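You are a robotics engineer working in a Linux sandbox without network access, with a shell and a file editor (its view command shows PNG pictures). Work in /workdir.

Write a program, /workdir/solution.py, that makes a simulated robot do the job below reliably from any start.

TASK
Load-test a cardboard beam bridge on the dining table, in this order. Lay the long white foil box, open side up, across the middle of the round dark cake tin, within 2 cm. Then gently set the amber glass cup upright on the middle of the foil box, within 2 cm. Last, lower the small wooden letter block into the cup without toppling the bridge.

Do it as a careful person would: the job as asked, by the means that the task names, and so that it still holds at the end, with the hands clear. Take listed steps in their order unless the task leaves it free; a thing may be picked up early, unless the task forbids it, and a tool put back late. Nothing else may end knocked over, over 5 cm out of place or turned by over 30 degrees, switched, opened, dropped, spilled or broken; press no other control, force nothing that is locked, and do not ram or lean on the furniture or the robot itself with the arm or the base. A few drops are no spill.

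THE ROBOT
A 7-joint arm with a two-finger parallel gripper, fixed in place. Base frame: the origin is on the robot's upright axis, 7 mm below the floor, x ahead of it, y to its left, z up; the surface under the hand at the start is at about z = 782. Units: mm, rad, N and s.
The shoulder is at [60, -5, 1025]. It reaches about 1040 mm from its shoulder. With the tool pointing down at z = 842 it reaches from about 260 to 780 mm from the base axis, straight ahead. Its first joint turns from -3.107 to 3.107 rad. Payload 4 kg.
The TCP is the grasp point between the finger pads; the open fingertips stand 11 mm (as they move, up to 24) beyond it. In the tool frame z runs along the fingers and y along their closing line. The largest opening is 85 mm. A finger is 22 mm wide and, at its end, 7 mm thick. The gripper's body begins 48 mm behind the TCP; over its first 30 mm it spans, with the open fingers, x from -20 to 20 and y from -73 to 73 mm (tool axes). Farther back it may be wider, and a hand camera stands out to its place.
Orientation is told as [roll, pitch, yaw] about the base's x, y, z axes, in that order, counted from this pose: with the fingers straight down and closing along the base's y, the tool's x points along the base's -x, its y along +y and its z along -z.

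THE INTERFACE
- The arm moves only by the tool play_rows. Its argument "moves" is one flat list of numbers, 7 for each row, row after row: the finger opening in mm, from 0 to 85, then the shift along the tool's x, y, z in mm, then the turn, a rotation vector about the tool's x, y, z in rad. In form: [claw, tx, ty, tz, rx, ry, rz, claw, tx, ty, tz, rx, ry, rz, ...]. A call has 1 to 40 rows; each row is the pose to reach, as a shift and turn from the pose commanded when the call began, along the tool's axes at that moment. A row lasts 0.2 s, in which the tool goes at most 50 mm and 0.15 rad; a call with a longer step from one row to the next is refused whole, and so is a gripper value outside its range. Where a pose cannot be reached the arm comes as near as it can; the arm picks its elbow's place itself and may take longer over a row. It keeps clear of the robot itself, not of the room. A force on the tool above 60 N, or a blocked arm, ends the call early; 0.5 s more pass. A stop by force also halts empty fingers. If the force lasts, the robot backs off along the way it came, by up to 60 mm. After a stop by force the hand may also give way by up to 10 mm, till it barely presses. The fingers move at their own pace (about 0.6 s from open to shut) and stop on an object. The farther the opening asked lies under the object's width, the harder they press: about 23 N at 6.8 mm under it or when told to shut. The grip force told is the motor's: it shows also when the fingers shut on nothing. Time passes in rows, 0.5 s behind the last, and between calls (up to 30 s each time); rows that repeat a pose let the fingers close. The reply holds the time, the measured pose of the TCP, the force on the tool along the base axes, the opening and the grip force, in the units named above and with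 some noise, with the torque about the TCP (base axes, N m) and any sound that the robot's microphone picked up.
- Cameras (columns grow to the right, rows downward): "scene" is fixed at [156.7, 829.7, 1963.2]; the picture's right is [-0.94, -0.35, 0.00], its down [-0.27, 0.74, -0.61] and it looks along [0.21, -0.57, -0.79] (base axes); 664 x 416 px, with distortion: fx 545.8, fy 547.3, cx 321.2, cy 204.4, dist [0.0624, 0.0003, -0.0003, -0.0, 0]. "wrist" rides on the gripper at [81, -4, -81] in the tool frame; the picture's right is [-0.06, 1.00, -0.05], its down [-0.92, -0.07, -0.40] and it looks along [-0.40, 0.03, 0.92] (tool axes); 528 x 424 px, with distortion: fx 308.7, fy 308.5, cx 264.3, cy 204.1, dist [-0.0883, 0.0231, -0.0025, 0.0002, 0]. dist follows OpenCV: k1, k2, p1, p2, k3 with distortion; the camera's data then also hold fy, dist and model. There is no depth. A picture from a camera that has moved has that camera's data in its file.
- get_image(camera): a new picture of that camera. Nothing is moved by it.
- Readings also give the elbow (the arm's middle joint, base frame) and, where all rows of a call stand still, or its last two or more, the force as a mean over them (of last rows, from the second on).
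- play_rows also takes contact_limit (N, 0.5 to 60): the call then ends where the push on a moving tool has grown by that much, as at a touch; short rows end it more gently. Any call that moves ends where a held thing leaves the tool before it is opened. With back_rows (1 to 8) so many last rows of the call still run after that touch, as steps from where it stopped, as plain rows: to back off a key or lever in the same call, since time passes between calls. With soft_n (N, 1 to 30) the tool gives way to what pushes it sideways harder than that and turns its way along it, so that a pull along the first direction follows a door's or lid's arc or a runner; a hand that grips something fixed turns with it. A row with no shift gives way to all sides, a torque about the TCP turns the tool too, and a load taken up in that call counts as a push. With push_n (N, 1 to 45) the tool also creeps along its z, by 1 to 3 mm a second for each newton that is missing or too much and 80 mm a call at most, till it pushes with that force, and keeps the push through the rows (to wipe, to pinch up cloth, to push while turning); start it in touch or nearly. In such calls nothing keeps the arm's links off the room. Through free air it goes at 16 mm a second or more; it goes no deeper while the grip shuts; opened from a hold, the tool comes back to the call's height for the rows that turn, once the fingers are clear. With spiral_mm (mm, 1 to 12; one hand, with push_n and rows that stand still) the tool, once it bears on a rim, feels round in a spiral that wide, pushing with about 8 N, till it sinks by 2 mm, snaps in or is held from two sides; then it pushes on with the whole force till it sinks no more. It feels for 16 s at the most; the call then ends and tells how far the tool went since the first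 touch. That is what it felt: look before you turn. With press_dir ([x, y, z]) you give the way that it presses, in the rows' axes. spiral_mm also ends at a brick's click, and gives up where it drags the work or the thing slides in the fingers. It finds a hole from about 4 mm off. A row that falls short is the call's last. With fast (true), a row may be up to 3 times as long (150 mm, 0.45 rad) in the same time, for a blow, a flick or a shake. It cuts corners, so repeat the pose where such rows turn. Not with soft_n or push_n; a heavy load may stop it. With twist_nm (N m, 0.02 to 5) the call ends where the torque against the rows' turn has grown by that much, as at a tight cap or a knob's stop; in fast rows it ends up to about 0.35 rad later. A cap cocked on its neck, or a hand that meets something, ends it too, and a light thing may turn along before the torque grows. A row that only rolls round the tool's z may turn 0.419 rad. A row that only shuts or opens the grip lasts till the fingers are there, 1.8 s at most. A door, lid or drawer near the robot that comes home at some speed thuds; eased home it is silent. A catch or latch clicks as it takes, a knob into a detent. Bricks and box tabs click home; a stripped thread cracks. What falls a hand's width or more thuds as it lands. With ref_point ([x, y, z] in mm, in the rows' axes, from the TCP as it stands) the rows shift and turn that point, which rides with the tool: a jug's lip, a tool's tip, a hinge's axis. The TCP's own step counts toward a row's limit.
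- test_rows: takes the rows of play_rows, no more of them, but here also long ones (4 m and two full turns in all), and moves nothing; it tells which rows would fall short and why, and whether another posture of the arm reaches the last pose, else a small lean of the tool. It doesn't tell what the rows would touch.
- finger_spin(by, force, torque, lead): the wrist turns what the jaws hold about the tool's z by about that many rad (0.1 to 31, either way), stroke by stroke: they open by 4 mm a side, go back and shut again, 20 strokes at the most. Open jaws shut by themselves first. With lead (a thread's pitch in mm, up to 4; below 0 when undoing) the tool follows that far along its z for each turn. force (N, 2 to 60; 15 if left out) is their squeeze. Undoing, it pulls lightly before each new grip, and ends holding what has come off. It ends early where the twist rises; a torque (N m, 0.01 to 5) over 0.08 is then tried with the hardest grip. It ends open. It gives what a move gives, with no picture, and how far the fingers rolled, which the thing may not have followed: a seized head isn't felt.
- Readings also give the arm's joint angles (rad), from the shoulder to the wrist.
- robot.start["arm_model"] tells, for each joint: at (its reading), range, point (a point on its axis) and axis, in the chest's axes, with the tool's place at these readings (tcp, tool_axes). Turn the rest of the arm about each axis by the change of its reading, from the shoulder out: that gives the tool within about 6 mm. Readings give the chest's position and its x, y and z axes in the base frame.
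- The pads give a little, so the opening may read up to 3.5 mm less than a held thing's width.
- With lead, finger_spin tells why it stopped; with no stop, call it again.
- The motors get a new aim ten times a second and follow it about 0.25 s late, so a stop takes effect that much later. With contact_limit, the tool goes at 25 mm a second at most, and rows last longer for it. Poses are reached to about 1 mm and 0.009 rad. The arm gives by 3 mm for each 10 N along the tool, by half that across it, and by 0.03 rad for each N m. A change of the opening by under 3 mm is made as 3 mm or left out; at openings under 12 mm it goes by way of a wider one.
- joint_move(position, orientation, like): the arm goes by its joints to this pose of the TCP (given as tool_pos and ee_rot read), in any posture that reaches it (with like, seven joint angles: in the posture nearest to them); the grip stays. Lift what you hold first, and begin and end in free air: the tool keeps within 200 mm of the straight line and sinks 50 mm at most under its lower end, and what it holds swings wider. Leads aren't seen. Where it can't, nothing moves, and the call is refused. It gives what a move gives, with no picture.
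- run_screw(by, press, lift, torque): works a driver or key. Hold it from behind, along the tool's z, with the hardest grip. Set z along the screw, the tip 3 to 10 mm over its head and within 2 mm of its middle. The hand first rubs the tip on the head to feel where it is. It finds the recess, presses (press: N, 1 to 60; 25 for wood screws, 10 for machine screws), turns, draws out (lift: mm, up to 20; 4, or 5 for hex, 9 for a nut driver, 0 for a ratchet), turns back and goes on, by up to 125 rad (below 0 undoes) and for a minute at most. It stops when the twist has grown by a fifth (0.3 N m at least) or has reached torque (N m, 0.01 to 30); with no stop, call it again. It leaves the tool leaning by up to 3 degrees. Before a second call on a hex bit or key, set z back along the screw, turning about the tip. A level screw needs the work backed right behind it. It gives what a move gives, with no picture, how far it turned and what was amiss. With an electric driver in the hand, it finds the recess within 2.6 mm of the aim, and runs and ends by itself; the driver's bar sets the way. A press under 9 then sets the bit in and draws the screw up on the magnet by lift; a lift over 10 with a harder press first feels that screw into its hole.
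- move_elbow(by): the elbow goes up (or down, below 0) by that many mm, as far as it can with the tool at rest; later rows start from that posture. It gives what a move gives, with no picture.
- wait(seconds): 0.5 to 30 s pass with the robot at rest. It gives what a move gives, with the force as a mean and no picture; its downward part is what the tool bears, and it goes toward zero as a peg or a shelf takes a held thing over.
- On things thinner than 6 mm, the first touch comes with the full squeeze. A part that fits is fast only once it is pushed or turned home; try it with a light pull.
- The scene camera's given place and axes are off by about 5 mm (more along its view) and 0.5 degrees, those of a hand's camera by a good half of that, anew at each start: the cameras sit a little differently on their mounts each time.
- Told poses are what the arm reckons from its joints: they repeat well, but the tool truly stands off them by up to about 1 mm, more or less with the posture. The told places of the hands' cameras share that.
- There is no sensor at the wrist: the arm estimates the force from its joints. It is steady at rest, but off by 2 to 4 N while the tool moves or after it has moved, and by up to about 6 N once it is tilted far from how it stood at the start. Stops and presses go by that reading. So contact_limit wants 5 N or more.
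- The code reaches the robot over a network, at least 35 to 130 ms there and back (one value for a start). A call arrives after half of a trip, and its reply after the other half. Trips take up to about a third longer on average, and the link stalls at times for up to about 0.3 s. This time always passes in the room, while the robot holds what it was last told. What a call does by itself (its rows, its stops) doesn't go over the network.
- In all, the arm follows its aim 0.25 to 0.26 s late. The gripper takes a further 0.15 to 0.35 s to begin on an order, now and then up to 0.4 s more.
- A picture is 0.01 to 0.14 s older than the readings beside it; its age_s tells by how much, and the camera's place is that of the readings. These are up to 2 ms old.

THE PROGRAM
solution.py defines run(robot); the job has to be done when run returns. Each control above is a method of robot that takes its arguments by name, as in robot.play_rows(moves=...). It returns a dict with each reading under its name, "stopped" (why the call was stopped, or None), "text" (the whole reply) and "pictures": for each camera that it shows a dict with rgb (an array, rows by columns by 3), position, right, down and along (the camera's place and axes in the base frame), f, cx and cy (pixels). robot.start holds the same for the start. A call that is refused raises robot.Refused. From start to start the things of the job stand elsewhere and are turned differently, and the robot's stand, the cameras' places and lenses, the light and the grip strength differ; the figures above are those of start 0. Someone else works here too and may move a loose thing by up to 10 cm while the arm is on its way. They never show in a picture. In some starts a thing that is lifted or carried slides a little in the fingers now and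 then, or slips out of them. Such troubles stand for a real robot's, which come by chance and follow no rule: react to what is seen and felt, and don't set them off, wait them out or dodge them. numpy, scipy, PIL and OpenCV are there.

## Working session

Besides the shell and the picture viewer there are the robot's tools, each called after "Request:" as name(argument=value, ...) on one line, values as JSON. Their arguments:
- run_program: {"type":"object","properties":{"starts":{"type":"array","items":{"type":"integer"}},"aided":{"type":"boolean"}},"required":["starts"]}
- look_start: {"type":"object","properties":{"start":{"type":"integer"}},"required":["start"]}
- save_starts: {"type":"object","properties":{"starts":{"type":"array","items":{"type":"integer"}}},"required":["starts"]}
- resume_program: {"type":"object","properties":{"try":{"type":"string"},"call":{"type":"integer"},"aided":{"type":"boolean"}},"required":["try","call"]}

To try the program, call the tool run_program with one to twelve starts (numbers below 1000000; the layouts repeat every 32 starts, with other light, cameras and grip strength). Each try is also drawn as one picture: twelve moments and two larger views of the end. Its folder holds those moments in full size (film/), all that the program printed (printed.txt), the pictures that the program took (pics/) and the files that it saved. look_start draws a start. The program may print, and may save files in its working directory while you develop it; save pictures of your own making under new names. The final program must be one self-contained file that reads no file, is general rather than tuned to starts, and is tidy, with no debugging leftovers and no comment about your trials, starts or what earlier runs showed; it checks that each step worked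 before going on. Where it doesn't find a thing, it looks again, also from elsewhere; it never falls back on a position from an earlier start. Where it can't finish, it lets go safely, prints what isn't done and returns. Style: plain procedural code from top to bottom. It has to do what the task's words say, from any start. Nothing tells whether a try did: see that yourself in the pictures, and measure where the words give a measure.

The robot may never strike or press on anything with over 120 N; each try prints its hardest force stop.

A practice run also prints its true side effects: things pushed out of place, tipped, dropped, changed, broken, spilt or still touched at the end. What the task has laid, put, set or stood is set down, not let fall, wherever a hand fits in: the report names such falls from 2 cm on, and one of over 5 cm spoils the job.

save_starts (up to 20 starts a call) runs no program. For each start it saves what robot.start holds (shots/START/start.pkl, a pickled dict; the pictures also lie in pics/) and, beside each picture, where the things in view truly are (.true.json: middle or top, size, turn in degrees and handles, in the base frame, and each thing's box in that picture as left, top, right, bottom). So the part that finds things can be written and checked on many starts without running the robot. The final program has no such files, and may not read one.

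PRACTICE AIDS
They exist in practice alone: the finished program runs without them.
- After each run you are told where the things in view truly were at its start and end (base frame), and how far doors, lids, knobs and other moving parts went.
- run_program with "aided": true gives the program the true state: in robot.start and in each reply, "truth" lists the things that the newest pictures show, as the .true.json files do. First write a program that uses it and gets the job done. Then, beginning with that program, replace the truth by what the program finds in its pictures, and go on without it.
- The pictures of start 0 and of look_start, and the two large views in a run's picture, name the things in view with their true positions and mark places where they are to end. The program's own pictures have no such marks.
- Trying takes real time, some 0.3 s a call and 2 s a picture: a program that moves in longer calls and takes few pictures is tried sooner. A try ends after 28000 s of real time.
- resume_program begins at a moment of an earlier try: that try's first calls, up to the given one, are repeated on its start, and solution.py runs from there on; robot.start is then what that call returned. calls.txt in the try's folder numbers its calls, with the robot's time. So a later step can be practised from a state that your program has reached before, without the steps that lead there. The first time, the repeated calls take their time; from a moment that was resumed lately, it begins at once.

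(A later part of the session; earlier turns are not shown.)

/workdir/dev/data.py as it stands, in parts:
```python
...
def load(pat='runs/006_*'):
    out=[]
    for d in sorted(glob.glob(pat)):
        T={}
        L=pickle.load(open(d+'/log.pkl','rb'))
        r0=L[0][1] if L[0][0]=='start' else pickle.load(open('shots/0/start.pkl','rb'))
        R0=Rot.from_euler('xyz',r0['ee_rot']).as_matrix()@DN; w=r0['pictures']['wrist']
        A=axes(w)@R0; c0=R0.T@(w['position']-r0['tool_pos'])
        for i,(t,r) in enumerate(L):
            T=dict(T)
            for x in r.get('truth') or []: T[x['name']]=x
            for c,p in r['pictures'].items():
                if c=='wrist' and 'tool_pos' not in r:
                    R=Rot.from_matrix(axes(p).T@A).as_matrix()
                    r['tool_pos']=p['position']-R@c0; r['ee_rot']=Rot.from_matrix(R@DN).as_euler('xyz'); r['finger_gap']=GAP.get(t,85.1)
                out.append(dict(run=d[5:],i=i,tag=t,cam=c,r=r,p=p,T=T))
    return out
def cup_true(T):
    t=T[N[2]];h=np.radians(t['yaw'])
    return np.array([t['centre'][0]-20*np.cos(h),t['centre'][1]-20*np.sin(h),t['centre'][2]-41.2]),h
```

View /tmp/a.png

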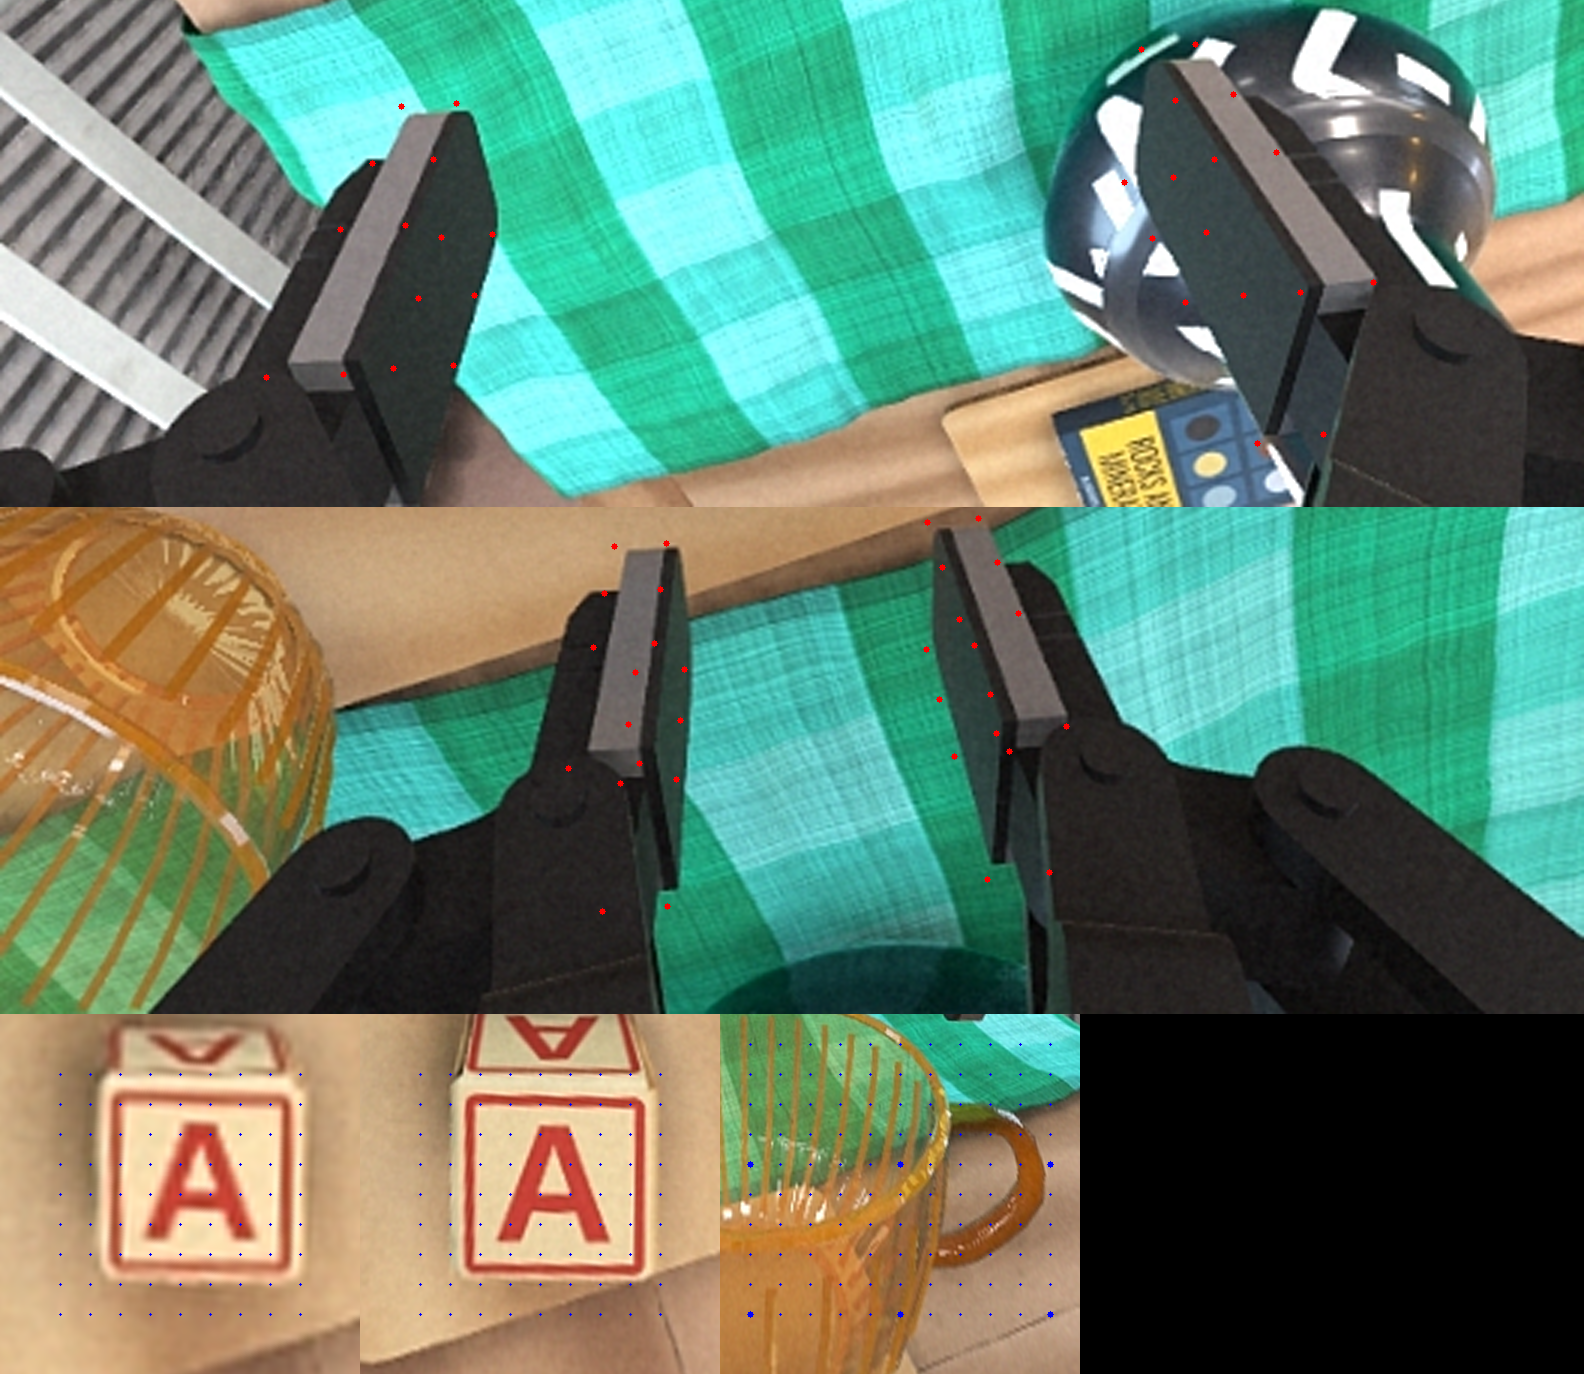

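```bash
cd /workdir; cat > dev/vis.py <<'E'
import cv2
import numpy as np
from scipy.ndimage import gaussian_filter1d
from scipy.optimize import least_squares
from scipy.spatial.transform import Rotation

UP = np.array([0.0, 0.0, 1.0])
FINGERS_DOWN = np.diag([-1.0, 1.0, -1.0])
BOX_HEIGHT, TIN_HEIGHT, CUP_HEIGHT, BLOCK_SIDE = 48.0, 75.0, 82.0, 35.0
hand = {"mount": np.zeros(3)}


def heading(angle):
    return np.array([np.cos(angle), np.sin(angle), 0.0])


def turn(attitude):
    yaw, tilt_x, tilt_y = attitude
    return (Rotation.from_rotvec([tilt_x, tilt_y, 0]) * Rotation.from_rotvec([0, 0, yaw])).as_matrix()


def placed(pose, points):
    return pose[:3] + pose[6] * np.asarray(points) @ turn(pose[3:6]).T


def attitude_of(axes, yaw_near):
    swing = np.cross(UP, axes[:, 2])
    tilt = swing / np.sinc(np.arctan2(np.linalg.norm(swing), axes[2, 2]) / np.pi)
    level = Rotation.from_rotvec(-tilt).as_matrix() @ axes
    return np.array([nearest(np.arctan2(level[1, 0], level[0, 0]), yaw_near), tilt[0], tilt[1]])


def nearest(angle, reference, period=2 * np.pi):
    return angle + period * round((reference - angle) / period)


def measured(reply):
    return np.array(reply["tool_pos"], float), Rotation.from_euler("xyz", reply["ee_rot"]).as_matrix()


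def tip_length(gap):
    return np.interp(gap, [0, 20, 35, 50, 70, 85], [24, 23.7, 22.5, 20.3, 15.8, 11])


def circle(radius, z, count):
    angles = np.linspace(0, 2 * np.pi, count, endpoint=False)
    return [(radius * heading(a) + z * UP, heading(a + np.pi / 2)) for a in angles]


def line(start, end, count):
    start, span = np.array(start, float), np.subtract(end, start)
    return [(start + span * (k + 0.5) / count, span / np.linalg.norm(span)) for k in range(count)]


def chain(corners, count):
    return [mark for a, b in zip(corners, corners[1:]) for mark in line(a, b, count)]


def cue(channel, marks, probes, full, sharp=True, facing=None):
    points, tangents = map(np.array, zip(*marks))
    return dict(channel=channel, points=points, tangents=tangents, probes=np.array(probes, float), full=full,
                sharp=sharp, facing=facing)


def letter_frame(normal, across):
    normal, across = np.array(normal, float), np.array(across, float)
    corners = [BLOCK_SIDE / 2 * (UP + normal) + 14.3 * (a * across + b * np.cross(normal, across))
               for a, b in [(1, -1), (1, 1), (-1, 1), (-1, -1), (1, -1)]]
    return cue("red", chain(corners, 4), (0, -2.3, 2.3), 0.15, facing=normal)


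BOX_SIDES = line((-135, -16.5, 47), (135, -16.5, 47), 14) + line((135, 16.5, 47), (-135, 16.5, 47), 14)
BOX_ENDS = line((150, -12, 47), (150, 12, 47), 4) + line((-150, 12, 47), (-150, -12, 47), 4)
HANDLE = [cue("amber", chain([(r, 0, z) for r, z in [(66, 66), (80, 66), (89, 61), (94, 50), (93, 39), (87, 29),
                                                     (78, 22), (66, 20)]], 2), (0, -7, 7), 0.35)]
FINGERS = [cue("light", chain([(-11, -42.5, -22), (-11, -42.5, 10.5), (11, -42.5, 10.5), (11, -49, 10.5)], 6)
               + chain([(11, 49, 10.5), (11, 42.5, 10.5), (-11, 42.5, 10.5), (-11, 42.5, -22)], 6),
               (0.8, -0.8, -0.8), 0.4)]
LOOKS = {
    "box": [cue("light", BOX_SIDES + BOX_ENDS, (2, -2, -2), 0.4),
            cue("vivid", BOX_SIDES[::2] + BOX_ENDS[::2], (26, -8, -14), 0.25, sharp=False)],
    "tin": [cue("light", circle(104, 73, 48), (2.5, -2.5, -2.5), 0.3),
            cue("light", circle(104, 73, 24), (28, -25, -70), 0.5, sharp=False),
            cue("amber", circle(104, 73, 24), (22, -6, -40), 0.3, sharp=False)],
    "cup": [cue("amber", circle(58, 80.5, 72), (0, -3.5, 3.5), 0.15)],
    "block": [letter_frame(UP, (1, 0, 0)), cue("red", circle(4.5, 35, 12), (0, 24, 30), 0.3, sharp=False)]
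             + [letter_frame(heading(k * np.pi / 2), UP) for k in range(4)],
}


def project(view, points):
    seen = (points - view["eye"]) @ view["axes"].T
    depth = np.maximum(seen[..., 2], 1.0)
    x, y = np.clip(seen[..., 0] / depth, -1.5, 1.5), np.clip(seen[..., 1] / depth, -1.5, 1.5)
    k1, k2, p1, p2, k3 = view["dist"]
    r2 = np.minimum(x * x + y * y, 2.0)
    radial = 1 + r2 * (k1 + r2 * (k2 + r2 * k3))
    column = view["f"] * (x * radial + 2 * p1 * x * y + p2 * (r2 + 2 * x * x)) + view["cx"]
    row = view["fy"] * (y * radial + 2 * p2 * x * y + p1 * (r2 + 2 * y * y)) + view["cy"]
    return np.stack([column, row], -1).astype(np.float32)


def sample(view, channel, points):
    return cv2.remap(view[channel], project(view, points), None, cv2.INTER_LINEAR, borderValue=np.nan)


def make_view(picture, reply):
    tool, axes = measured(reply)
    axes = axes @ FINGERS_DOWN
    view = dict(picture, eye=picture["position"] + axes @ hand["mount"],
                axes=np.array([picture["right"], picture["down"], picture["along"]]))
    r, g, b = cv2.split(np.log(cv2.GaussianBlur(picture["rgb"].astype(np.float32), (0, 0), 0.7) + 20))
    half, tip = reply["finger_gap"] / 2, tip_length(reply["finger_gap"])
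    hidden = np.zeros(r.shape, np.float32)
    pad = [(12, half - 1, tip + 1), (12, half + 12, tip + 1), (12, half - 1, tip - 40), (12, half + 16, tip - 40)]
    link = [(20, half + 2, tip - 40), (20, half + 20, tip - 34), (15, half + 38, tip - 38), (20, half + 2, tip - 70),
            (15, half + 55, tip - 70)]
    for part in (pad, link):
        for side in (-1, 1):
            corners = np.array([(face * x, side * y, z) for x, y, z in part for face in (-1, 1)])
            outline = cv2.convexHull(project(view, tool + corners @ axes.T)).astype(np.int32)
            cv2.fillConvexPoly(hidden, outline, np.nan)
    view["bare"] = (r + g + b) / 3
    view["light"] = view["bare"] + hidden
    view["amber"] = 0.6 * r + 0.4 * g - b + hidden
    view["red"] = r - 1.6 * g + 0.6 * b + hidden
    view["vivid"] = np.maximum(r - b, g - r) + hidden
    return view


def outline(view, look, pose):
    points = placed(pose, look["points"])
    axes = turn(pose[3:6])
    rays = points - view["eye"]
    if look["facing"] is not None and -rays[0] @ axes @ look["facing"] < 0.4 * np.linalg.norm(rays[0]):
        return None
    normals = np.cross(rays, look["tangents"] @ axes.T)
    return points, normals / np.linalg.norm(normals, axis=1, keepdims=True)


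def response(view, look, points, normals, shifts):
    high, low, other = (sample(view, look["channel"], points[:, None] + (shifts + probe)[:, None] * normals[:, None])
                        for probe in look["probes"])
    return (high - np.maximum(low, other)) / look["full"], (high - (low + other) / 2) / look["full"]


def sweep(view, looks, pose, span, pitch, yaws):
    level = placed(pose, looks[0]["points"])[:, 2].mean()
    anchor = np.array([pose[0], pose[1], level])
    size, margin = 2 * int(span / pitch) + 1, int((np.abs(looks[0]["points"]).max() + 50) / pitch)
    steps = pitch * (np.arange(size + 2 * margin) - size // 2 - margin)
    grid = anchor + np.stack(np.broadcast_arrays(steps[:, None], steps[None, :], 0), -1)
    maps = {channel: sample(view, channel, grid) for channel in {look["channel"] for look in looks}}
    best = (-1, pose)
    for yaw in yaws:
        trial = np.r_[pose[:3], yaw, pose[4:]]
        score = np.zeros((size, size), np.float32)
        for look in looks:
            seen = outline(view, look, trial)
            if seen is None:
                continue
            rays = seen[0][:, None] + look["probes"][:, None] * seen[1][:, None] - view["eye"]
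            spots = view["eye"] + rays * (level - view["eye"][2]) / rays[..., 2:] - anchor
            for cells in np.clip(np.round(spots[..., :2] / pitch).astype(int) + margin, 0, 2 * margin):
                high, low, other = (maps[look["channel"]][i:i + size, j:j + size] for i, j in cells)
                score += np.minimum(np.fmax(high - np.maximum(low, other), 0), look["full"]) / (look["full"] * len(spots))
        i, j = np.unravel_index(score.argmax(), score.shape)
        if score[i, j] > best[0]:
            trial[:2] += steps[[i + margin, j + margin]]
            best = (score[i, j], trial)
    return best


def fit(views, looks, pose, freedom, reaches=(6, 3, 2)):
    guess, freedom = pose, np.array(freedom, float)
    change = np.zeros(7)
    for reach in reaches:
        shifts = np.arange(-reach, reach + 0.1, 0.2)
        marks, shares = [], []
        for view in views:
            share = []
            for look in looks:
                seen = outline(view, look, pose) if look["sharp"] else None
                if seen is None:
                    continue
                points, normals = seen
                strict, even = response(view, look, points, normals, shifts)
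                visible = np.isfinite(even).all(1)
                profile = gaussian_filter1d(np.nan_to_num(np.minimum(even, 2 * strict + 0.3)), 3, mode="nearest")
                peak = profile.argmax(1)
                weight = np.clip(profile.max(1), 0, 1) * visible * (peak > 0) * (peak < len(shifts) - 1)
                marks.append((look["points"], points + shifts[peak, None] * normals, normals, weight))
                share.append(np.sum((weight > 0.4) & (np.abs(shifts[peak]) < 1.3)) / max(visible.sum(), 0.3 * len(points)))
            shares.append(max(share, default=0))
        if not marks:
            return pose, 0.0
        model, targets, normals, weight = map(np.concatenate, zip(*marks))
        change = least_squares(lambda c: np.r_[weight * np.sum((placed(guess + c * freedom, model) - targets) * normals, 1) / 0.6, c],
                               change, loss="soft_l1").x
        pose = guess + change * freedom
    return pose, min(shares)


def calibrate(views, replies):
    found = []
    for view, reply in zip(views, replies):
        tool, axes = measured(reply)
        looks = [dict(FINGERS[0], channel="bare", points=FINGERS[0]["points"] @ FINGERS_DOWN, tangents=FINGERS[0]["tangents"] @ FINGERS_DOWN)]
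        pose, share = fit([view], looks, np.r_[tool, attitude_of(axes, 0), 1], [4, 4, 4, 0, 0, 0, 0], (8, 4, 2, 1.6))
        found.append(((axes @ FINGERS_DOWN).T @ (tool - pose[:3]), share))
    return found
E
cat > dev/t1.py <<'E'
import sys,time; sys.path.insert(0,'dev')
from data import *; import vis; from vis import *
np.set_printoptions(precision=1,suppress=True,linewidth=200)
D=[e for e in load('runs/006*')+load('runs/005_start[01]') if e['cam']=='wrist']
E={0:[],1:[]}
for run in sorted({e['run'] for e in D}):
    es=[e for e in D if e['run']==run]
    hand['mount']=np.zeros(3)
    cs=[e for e in es if e['tag'] in('start','over','boxhi','cupside')][:5]
    f=calibrate([make_view(e['p'],e['r']) for e in cs],[e['r'] for e in cs])
    M=np.array([x[0] for x in f]); out=''
    for k,m in enumerate((np.zeros(3),np.median(M,0))):
        hand['mount']=m; errs=[]
        for tag in ('cupside','cuphi','cuplo'):
            for e in [e for e in es if e['tag']==tag][:1]:
                c,h=cup_true(e['T']); v=make_view(e['p'],e['r'])
                q,s=fit([v],LOOKS['cup'],np.r_[c,h,0,0,1],[20,20,20,0,0,0,0])
                R=measured(e['r'])[1]@FINGERS_DOWN
                errs.append(R.T@(q[:3]-c)); E[k].append(errs[-1])
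        out+=f' | {errs[-2]} {errs[-1]} {s:.2f}'
    print(run,np.median(M,0),M.std(0),min(x[1] for x in f).round(2),out)
for k in E: print(np.mean(E[k],0),np.std(E[k],0))
E
python3 dev/t1.py
```

```text
005_start0 [ 0.2 -1.1  0.1] [0.3 0.  0.3] 0.67  | [ 3.1 -0.1 -5.2] [ 2.6  0.7 -2. ] 1.00 | [ 3.4 -1.2 -5.2] [ 2.9 -0.4 -2. ] 1.00
005_start1 [-2.3 -6.3  2.2] [0.3 0.  0.1] 0.69  | [ 4.   5.2 -7.9] [ 4.6  6.3 -4.7] 0.95 | [ 1.7 -1.  -5.7] [ 2.2 -0.  -2.4] 0.96
006_start10 [ 1.  -2.7  1.9] [1.  0.1 0.7] 0.75  | [ 1.3  0.8 -7.4] [ 1.2  2.7 -5.5] 0.96 | [ 2.3 -1.9 -5.5] [ 2.2 -0.  -3.7] 0.96
006_start11 [ 0.5 -2.5  2. ] [0.2 0.  0.3] 0.72  | [ 2.5  1.6 -6.4] [ 1.9  2.7 -4.2] 0.96 | [ 3.  -0.9 -4.5] [ 2.4  0.2 -2.3] 0.96
006_start2 [ 3.  -0.8 -3. ] [0.1 0.  0.2] 0.75  | [-0.3 -1.1 -1.6] [-0.9  0.6  0.9] 0.93 | [ 2.7 -1.8 -4.6] [ 2.1 -0.2 -2.2] 0.93
006_start26 [-3.2  0.   0.8] [0.1 0.  0.2] 0.72  | [ 6.4 -1.9 -5.3] [ 5.6 -0.3 -2.9] 0.93 | [ 3.2 -1.9 -4.4] [ 2.4 -0.3 -2.1] 0.93
006_start3 [-0.6 -4.8 -0.7] [0.6 0.  0.5] 0.64  | [ 1.6  3.4 -3.1] [ 1.5  4.5 -0.8] 0.95 | [ 1.  -1.4 -3.8] [ 0.9 -0.4 -1.4] 0.96
006_start30 [-2.4 -2.1  0.7] [2.2 1.  2.6] 0.64  | [ 5.8 -0.3 -5.7] [ 6.1  1.3 -3.5] 0.96 | [ 3.4 -2.4 -5. ] [ 3.7 -0.8 -2.8] 0.96
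006_start4 [-4.7 -3.4  1.2] [0.7 0.1 0.2] 0.67  | [ 6.8  3.1 -5.9] [ 6.9  4.7 -3.5] 1.00 | [ 2.1 -0.3 -4.7] [ 2.2  1.3 -2.4] 1.00
006_start5 [ 1.7 -0.9  1.2] [2.3 0.9 2.4] 0.72  | [-1.  -0.8 -7.2] [-0.   0.2 -3.7] 0.93 | [ 0.7 -1.7 -6.1] [ 1.7 -0.7 -2.5] 0.93
006_start6 [ 1.2 -1.7  4.2] [0.2 0.1 0.1] 0.75  | [-0.4 -0.7 -9.8] [ 0.4  1.2 -7.5] 0.96 | [ 0.8 -2.4 -5.6] [ 1.6 -0.6 -3.4] 0.98
006_start7 [-0.9  1.2  1.4] [1.3 0.5 1.7] 0.61  | [ 4.4 -3.6 -6.4] [ 4.3 -2.6 -6. ] 0.98 | [ 3.5 -2.4 -4.9] [ 3.4 -1.4 -4.5] 0.98
006_start8 [-6.  -1.2  5.3] [0.4 0.1 0.2] 0.72  | [ 9.  -0.3 -8.8] [ 1.7 -0.8 -2. ] 0.42 | [ 3.  -1.6 -3.5] [ 2.8 -0.7 -0.8] 1.00
006_start9 [-4.4 -0.5  2.9] [0.3 0.  0.2] 0.72  | [ 5.4 -2.1 -7.1] [ 5.5 -0.1 -5.6] 1.00 | [ 1.  -2.7 -4.1] [ 1.1 -0.6 -2.7] 1.00
[ 3.7  1.  -5.2] [2.8 2.3 2.4]
[ 2.6 -0.8 -3.9] [1.1 0.9 1.3]
```

```bash
cd /workdir && cat dev/vis.py && cat dev/t1.py && cat dev/data.py
```

```text
import cv2
import numpy as np
from scipy.ndimage import gaussian_filter1d
from scipy.optimize import least_squares
from scipy.spatial.transform import Rotation

UP = np.array([0.0, 0.0, 1.0])
FINGERS_DOWN = np.diag([-1.0, 1.0, -1.0])
BOX_HEIGHT, TIN_HEIGHT, CUP_HEIGHT, BLOCK_SIDE = 48.0, 75.0, 82.0, 35.0
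hand = {"mount": np.zeros(3)}


def heading(angle):
    return np.array([np.cos(angle), np.sin(angle), 0.0])


def turn(attitude):
    yaw, tilt_x, tilt_y = attitude
    return (Rotation.from_rotvec([tilt_x, tilt_y, 0]) * Rotation.from_rotvec([0, 0, yaw])).as_matrix()


def placed(pose, points):
    return pose[:3] + pose[6] * np.asarray(points) @ turn(pose[3:6]).T


def attitude_of(axes, yaw_near):
    swing = np.cross(UP, axes[:, 2])
    tilt = swing / np.sinc(np.arctan2(np.linalg.norm(swing), axes[2, 2]) / np.pi)
    level = Rotation.from_rotvec(-tilt).as_matrix() @ axes
    return np.array([nearest(np.arctan2(level[1, 0], level[0, 0]), yaw_near), tilt[0], tilt[1]])


def nearest(angle, reference, period=2 * np.pi):
    return angle + period * round((reference - angle) / period)


def measured(reply):
    return np.array(reply["tool_pos"], float), Rotation.from_euler("xyz", reply["ee_rot"]).as_matrix()


def tip_length(gap):
    return np.interp(gap, [0, 20, 35, 50, 70, 85], [24, 23.7, 22.5, 20.3, 15.8, 11])


def circle(radius, z, count):
    angles = np.linspace(0, 2 * np.pi, count, endpoint=False)
    return [(radius * heading(a) + z * UP, heading(a + np.pi / 2)) for a in angles]


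def line(start, end, count):
    start, span = np.array(start, float), np.subtract(end, start)
    return [(start + span * (k + 0.5) / count, span / np.linalg.norm(span)) for k in range(count)]


def chain(corners, count):
    return [mark for a, b in zip(corners, corners[1:]) for mark in line(a, b, count)]


def cue(channel, marks, probes, full, sharp=True, facing=None):
    points, tangents = map(np.array, zip(*marks))
    return dict(channel=channel, points=points, tangents=tangents, probes=np.array(probes, float), full=full,
                sharp=sharp, facing=facing)


def letter_frame(normal, across):
    normal, across = np.array(normal, float), np.array(across, float)
    corners = [BLOCK_SIDE / 2 * (UP + normal) + 14.3 * (a * across + b * np.cross(normal, across))
               for a, b in [(1, -1), (1, 1), (-1, 1), (-1, -1), (1, -1)]]
    return cue("red", chain(corners, 4), (0, -2.3, 2.3), 0.15, facing=normal)


BOX_SIDES = line((-135, -16.5, 47), (135, -16.5, 47), 14) + line((135, 16.5, 47), (-135, 16.5, 47), 14)
BOX_ENDS = line((150, -12, 47), (150, 12, 47), 4) + line((-150, 12, 47), (-150, -12, 47), 4)
HANDLE = [cue("amber", chain([(r, 0, z) for r, z in [(66, 66), (80, 66), (89, 61), (94, 50), (93, 39), (87, 29),
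                                                     (78, 22), (66, 20)]], 2), (0, -7, 7), 0.35)]
FINGERS = [cue("light", chain([(-11, -42.5, -22), (-11, -42.5, 10.5), (11, -42.5, 10.5), (11, -49, 10.5)], 6)
               + chain([(11, 49, 10.5), (11, 42.5, 10.5), (-11, 42.5, 10.5), (-11, 42.5, -22)], 6),
               (0.8, -0.8, -0.8), 0.4)]
LOOKS = {
    "box": [cue("light", BOX_SIDES + BOX_ENDS, (2, -2, -2), 0.4),
            cue("vivid", BOX_SIDES[::2] + BOX_ENDS[::2], (26, -8, -14), 0.25, sharp=False)],
    "tin": [cue("light", circle(104, 73, 48), (2.5, -2.5, -2.5), 0.3),
            cue("light", circle(104, 73, 24), (28, -25, -70), 0.5, sharp=False),
            cue("amber", circle(104, 73, 24), (22, -6, -40), 0.3, sharp=False)],
    "cup": [cue("amber", circle(58, 80.5, 72), (0, -3.5, 3.5), 0.15)],
    "block": [letter_frame(UP, (1, 0, 0)), cue("red", circle(4.5, 35, 12), (0, 24, 30), 0.3, sharp=False)]
             + [letter_frame(heading(k * np.pi / 2), UP) for k in range(4)],
}


def project(view, points):
    seen = (points - view["eye"]) @ view["axes"].T
    depth = np.maximum(seen[..., 2], 1.0)
    x, y = np.clip(seen[..., 0] / depth, -1.5, 1.5), np.clip(seen[..., 1] / depth, -1.5, 1.5)
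    k1, k2, p1, p2, k3 = view["dist"]
    r2 = np.minimum(x * x + y * y, 2.0)
    radial = 1 + r2 * (k1 + r2 * (k2 + r2 * k3))
    column = view["f"] * (x * radial + 2 * p1 * x * y + p2 * (r2 + 2 * x * x)) + view["cx"]
    row = view["fy"] * (y * radial + 2 * p2 * x * y + p1 * (r2 + 2 * y * y)) + view["cy"]
    return np.stack([column, row], -1).astype(np.float32)


def sample(view, channel, points):
    return cv2.remap(view[channel], project(view, points), None, cv2.INTER_LINEAR, borderValue=np.nan)


def make_view(picture, reply):
    tool, axes = measured(reply)
    axes = axes @ FINGERS_DOWN
    view = dict(picture, eye=picture["position"] + axes @ hand["mount"],
                axes=np.array([picture["right"], picture["down"], picture["along"]]))
    r, g, b = cv2.split(np.log(cv2.GaussianBlur(picture["rgb"].astype(np.float32), (0, 0), 0.7) + 20))
    half, tip = reply["finger_gap"] / 2, tip_length(reply["finger_gap"])
    hidden = np.zeros(r.shape, np.float32)
    pad = [(12, half - 1, tip + 1), (12, half + 12, tip + 1), (12, half - 1, tip - 40), (12, half + 16, tip - 40)]
    link = [(20, half + 2, tip - 40), (20, half + 20, tip - 34), (15, half + 38, tip - 38), (20, half + 2, tip - 70),
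            (15, half + 55, tip - 70)]
    for part in (pad, link):
        for side in (-1, 1):
            corners = np.array([(face * x, side * y, z) for x, y, z in part for face in (-1, 1)])
            outline = cv2.convexHull(project(view, tool + corners @ axes.T)).astype(np.int32)
            cv2.fillConvexPoly(hidden, outline, np.nan)
    view["bare"] = (r + g + b) / 3
    view["light"] = view["bare"] + hidden
    view["amber"] = 0.6 * r + 0.4 * g - b + hidden
    view["red"] = r - 1.6 * g + 0.6 * b + hidden
    view["vivid"] = np.maximum(r - b, g - r) + hidden
    return view


def outline(view, look, pose):
    points = placed(pose, look["points"])
    axes = turn(pose[3:6])
    rays = points - view["eye"]
    if look["facing"] is not None and -rays[0] @ axes @ look["facing"] < 0.4 * np.linalg.norm(rays[0]):
        return None
    normals = np.cross(rays, look["tangents"] @ axes.T)
    return points, normals / np.linalg.norm(normals, axis=1, keepdims=True)


def response(view, look, points, normals, shifts):
    high, low, other = (sample(view, look["channel"], points[:, None] + (shifts + probe)[:, None] * normals[:, None])
                        for probe in look["probes"])
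    return (high - np.maximum(low, other)) / look["full"], (high - (low + other) / 2) / look["full"]


def sweep(view, looks, pose, span, pitch, yaws):
    level = placed(pose, looks[0]["points"])[:, 2].mean()
    anchor = np.array([pose[0], pose[1], level])
    size, margin = 2 * int(span / pitch) + 1, int((np.abs(looks[0]["points"]).max() + 50) / pitch)
    steps = pitch * (np.arange(size + 2 * margin) - size // 2 - margin)
    grid = anchor + np.stack(np.broadcast_arrays(steps[:, None], steps[None, :], 0), -1)
    maps = {channel: sample(view, channel, grid) for channel in {look["channel"] for look in looks}}
    best = (-1, pose)
    for yaw in yaws:
        trial = np.r_[pose[:3], yaw, pose[4:]]
        score = np.zeros((size, size), np.float32)
        for look in looks:
            seen = outline(view, look, trial)
            if seen is None:
                continue
            rays = seen[0][:, None] + look["probes"][:, None] * seen[1][:, None] - view["eye"]
            spots = view["eye"] + rays * (level - view["eye"][2]) / rays[..., 2:] - anchor
            for cells in np.clip(np.round(spots[..., :2] / pitch).astype(int) + margin, 0, 2 * margin):
                high, low, other = (maps[look["channel"]][i:i + size, j:j + size] for i, j in cells)
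                score += np.minimum(np.fmax(high - np.maximum(low, other), 0), look["full"]) / (look["full"] * len(spots))
        i, j = np.unravel_index(score.argmax(), score.shape)
        if score[i, j] > best[0]:
            trial[:2] += steps[[i + margin, j + margin]]
            best = (score[i, j], trial)
    return best


def fit(views, looks, pose, freedom, reaches=(6, 3, 2)):
    guess, freedom = pose, np.array(freedom, float)
    change = np.zeros(7)
    for reach in reaches:
        shifts = np.arange(-reach, reach + 0.1, 0.2)
        marks, shares = [], []
        for view in views:
            share = []
            for look in looks:
                seen = outline(view, look, pose) if look["sharp"] else None
                if seen is None:
                    continue
                points, normals = seen
                strict, even = response(view, look, points, normals, shifts)
                visible = np.isfinite(even).all(1)
                profile = gaussian_filter1d(np.nan_to_num(np.minimum(even, 2 * strict + 0.3)), 3, mode="nearest")
                peak = profile.argmax(1)
                weight = np.clip(profile.max(1), 0, 1) * visible * (peak > 0) * (peak < len(shifts) - 1)
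                marks.append((look["points"], points + shifts[peak, None] * normals, normals, weight))
                share.append(np.sum((weight > 0.4) & (np.abs(shifts[peak]) < 1.3)) / max(visible.sum(), 0.3 * len(points)))
            shares.append(max(share, default=0))
        if not marks:
            return pose, 0.0
        model, targets, normals, weight = map(np.concatenate, zip(*marks))
        change = least_squares(lambda c: np.r_[weight * np.sum((placed(guess + c * freedom, model) - targets) * normals, 1) / 0.6, c],
                               change, loss="soft_l1").x
        pose = guess + change * freedom
    return pose, min(shares)


def calibrate(views, replies):
    found = []
    for view, reply in zip(views, replies):
        tool, axes = measured(reply)
        looks = [dict(FINGERS[0], channel="bare", points=FINGERS[0]["points"] @ FINGERS_DOWN, tangents=FINGERS[0]["tangents"] @ FINGERS_DOWN)]
        pose, share = fit([view], looks, np.r_[tool, attitude_of(axes, 0), 1], [4, 4, 4, 0, 0, 0, 0], (8, 4, 2, 1.6))
        found.append(((axes @ FINGERS_DOWN).T @ (tool - pose[:3]), share))
    return found
import sys,time; sys.path.insert(0,'dev')
from data import *; import vis; from vis import *
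np.set_printoptions(precision=1,suppress=True,linewidth=200)
D=[e for e in load('runs/006*')+load('runs/005_start[01]') if e['cam']=='wrist']
E={0:[],1:[]}
for run in sorted({e['run'] for e in D}):
    es=[e for e in D if e['run']==run]
    hand['mount']=np.zeros(3)
    cs=[e for e in es if e['tag'] in('start','over','boxhi','cupside')][:5]
    f=calibrate([make_view(e['p'],e['r']) for e in cs],[e['r'] for e in cs])
    M=np.array([x[0] for x in f]); out=''
    for k,m in enumerate((np.zeros(3),np.median(M,0))):
        hand['mount']=m; errs=[]
        for tag in ('cupside','cuphi','cuplo'):
            for e in [e for e in es if e['tag']==tag][:1]:
                c,h=cup_true(e['T']); v=make_view(e['p'],e['r'])
                q,s=fit([v],LOOKS['cup'],np.r_[c,h,0,0,1],[20,20,20,0,0,0,0])
                R=measured(e['r'])[1]@FINGERS_DOWN
                errs.append(R.T@(q[:3]-c)); E[k].append(errs[-1])
        out+=f' | {errs[-2]} {errs[-1]} {s:.2f}'
    print(run,np.median(M,0),M.std(0),min(x[1] for x in f).round(2),out)
for k in E: print(np.mean(E[k],0),np.std(E[k],0))
import pickle,glob,numpy as np,json
from scipy.spatial.transform import Rotation as Rot
N=('kitchen foil box','cake tin','ribbed glass cup','letter block')
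DN=np.diag([-1.,1,-1])
GAP=dict(g35=35,g0=0,boxheld=46,boxovertin=46,cuplo=36,cupat=36,cupgrip=6,cupheld=6,cupover=6,cupset=6,cupopen=30,blkhi=60,blklo=60,blkat=60,blkheld=35,blkover=35,blkset=35,blkopen=43,lost=42)
def axes(p): return np.array([p['right'],p['down'],p['along']])
def load(pat='runs/006_*'):
    out=[]
    for d in sorted(glob.glob(pat)):
        T={}
        L=pickle.load(open(d+'/log.pkl','rb'))
        r0=L[0][1] if L[0][0]=='start' else pickle.load(open('shots/0/start.pkl','rb'))
        R0=Rot.from_euler('xyz',r0['ee_rot']).as_matrix()@DN; w=r0['pictures']['wrist']
        A=axes(w)@R0; c0=R0.T@(w['position']-r0['tool_pos'])
        for i,(t,r) in enumerate(L):
            T=dict(T)
            for x in r.get('truth') or []: T[x['name']]=x
            for c,p in r['pictures'].items():
                if c=='wrist' and 'tool_pos' not in r:
                    R=Rot.from_matrix(axes(p).T@A).as_matrix()
                    r['tool_pos']=p['position']-R@c0; r['ee_rot']=Rot.from_matrix(R@DN).as_euler('xyz'); r['finger_gap']=GAP.get(t,85.1)
                out.append(dict(run=d[5:],i=i,tag=t,cam=c,r=r,p=p,T=T))
    return out
def cup_true(T):
    t=T[N[2]];h=np.radians(t['yaw'])
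    return np.array([t['centre'][0]-20*np.cos(h),t['centre'][1]-20*np.sin(h),t['centre'][2]-41.2]),h
```

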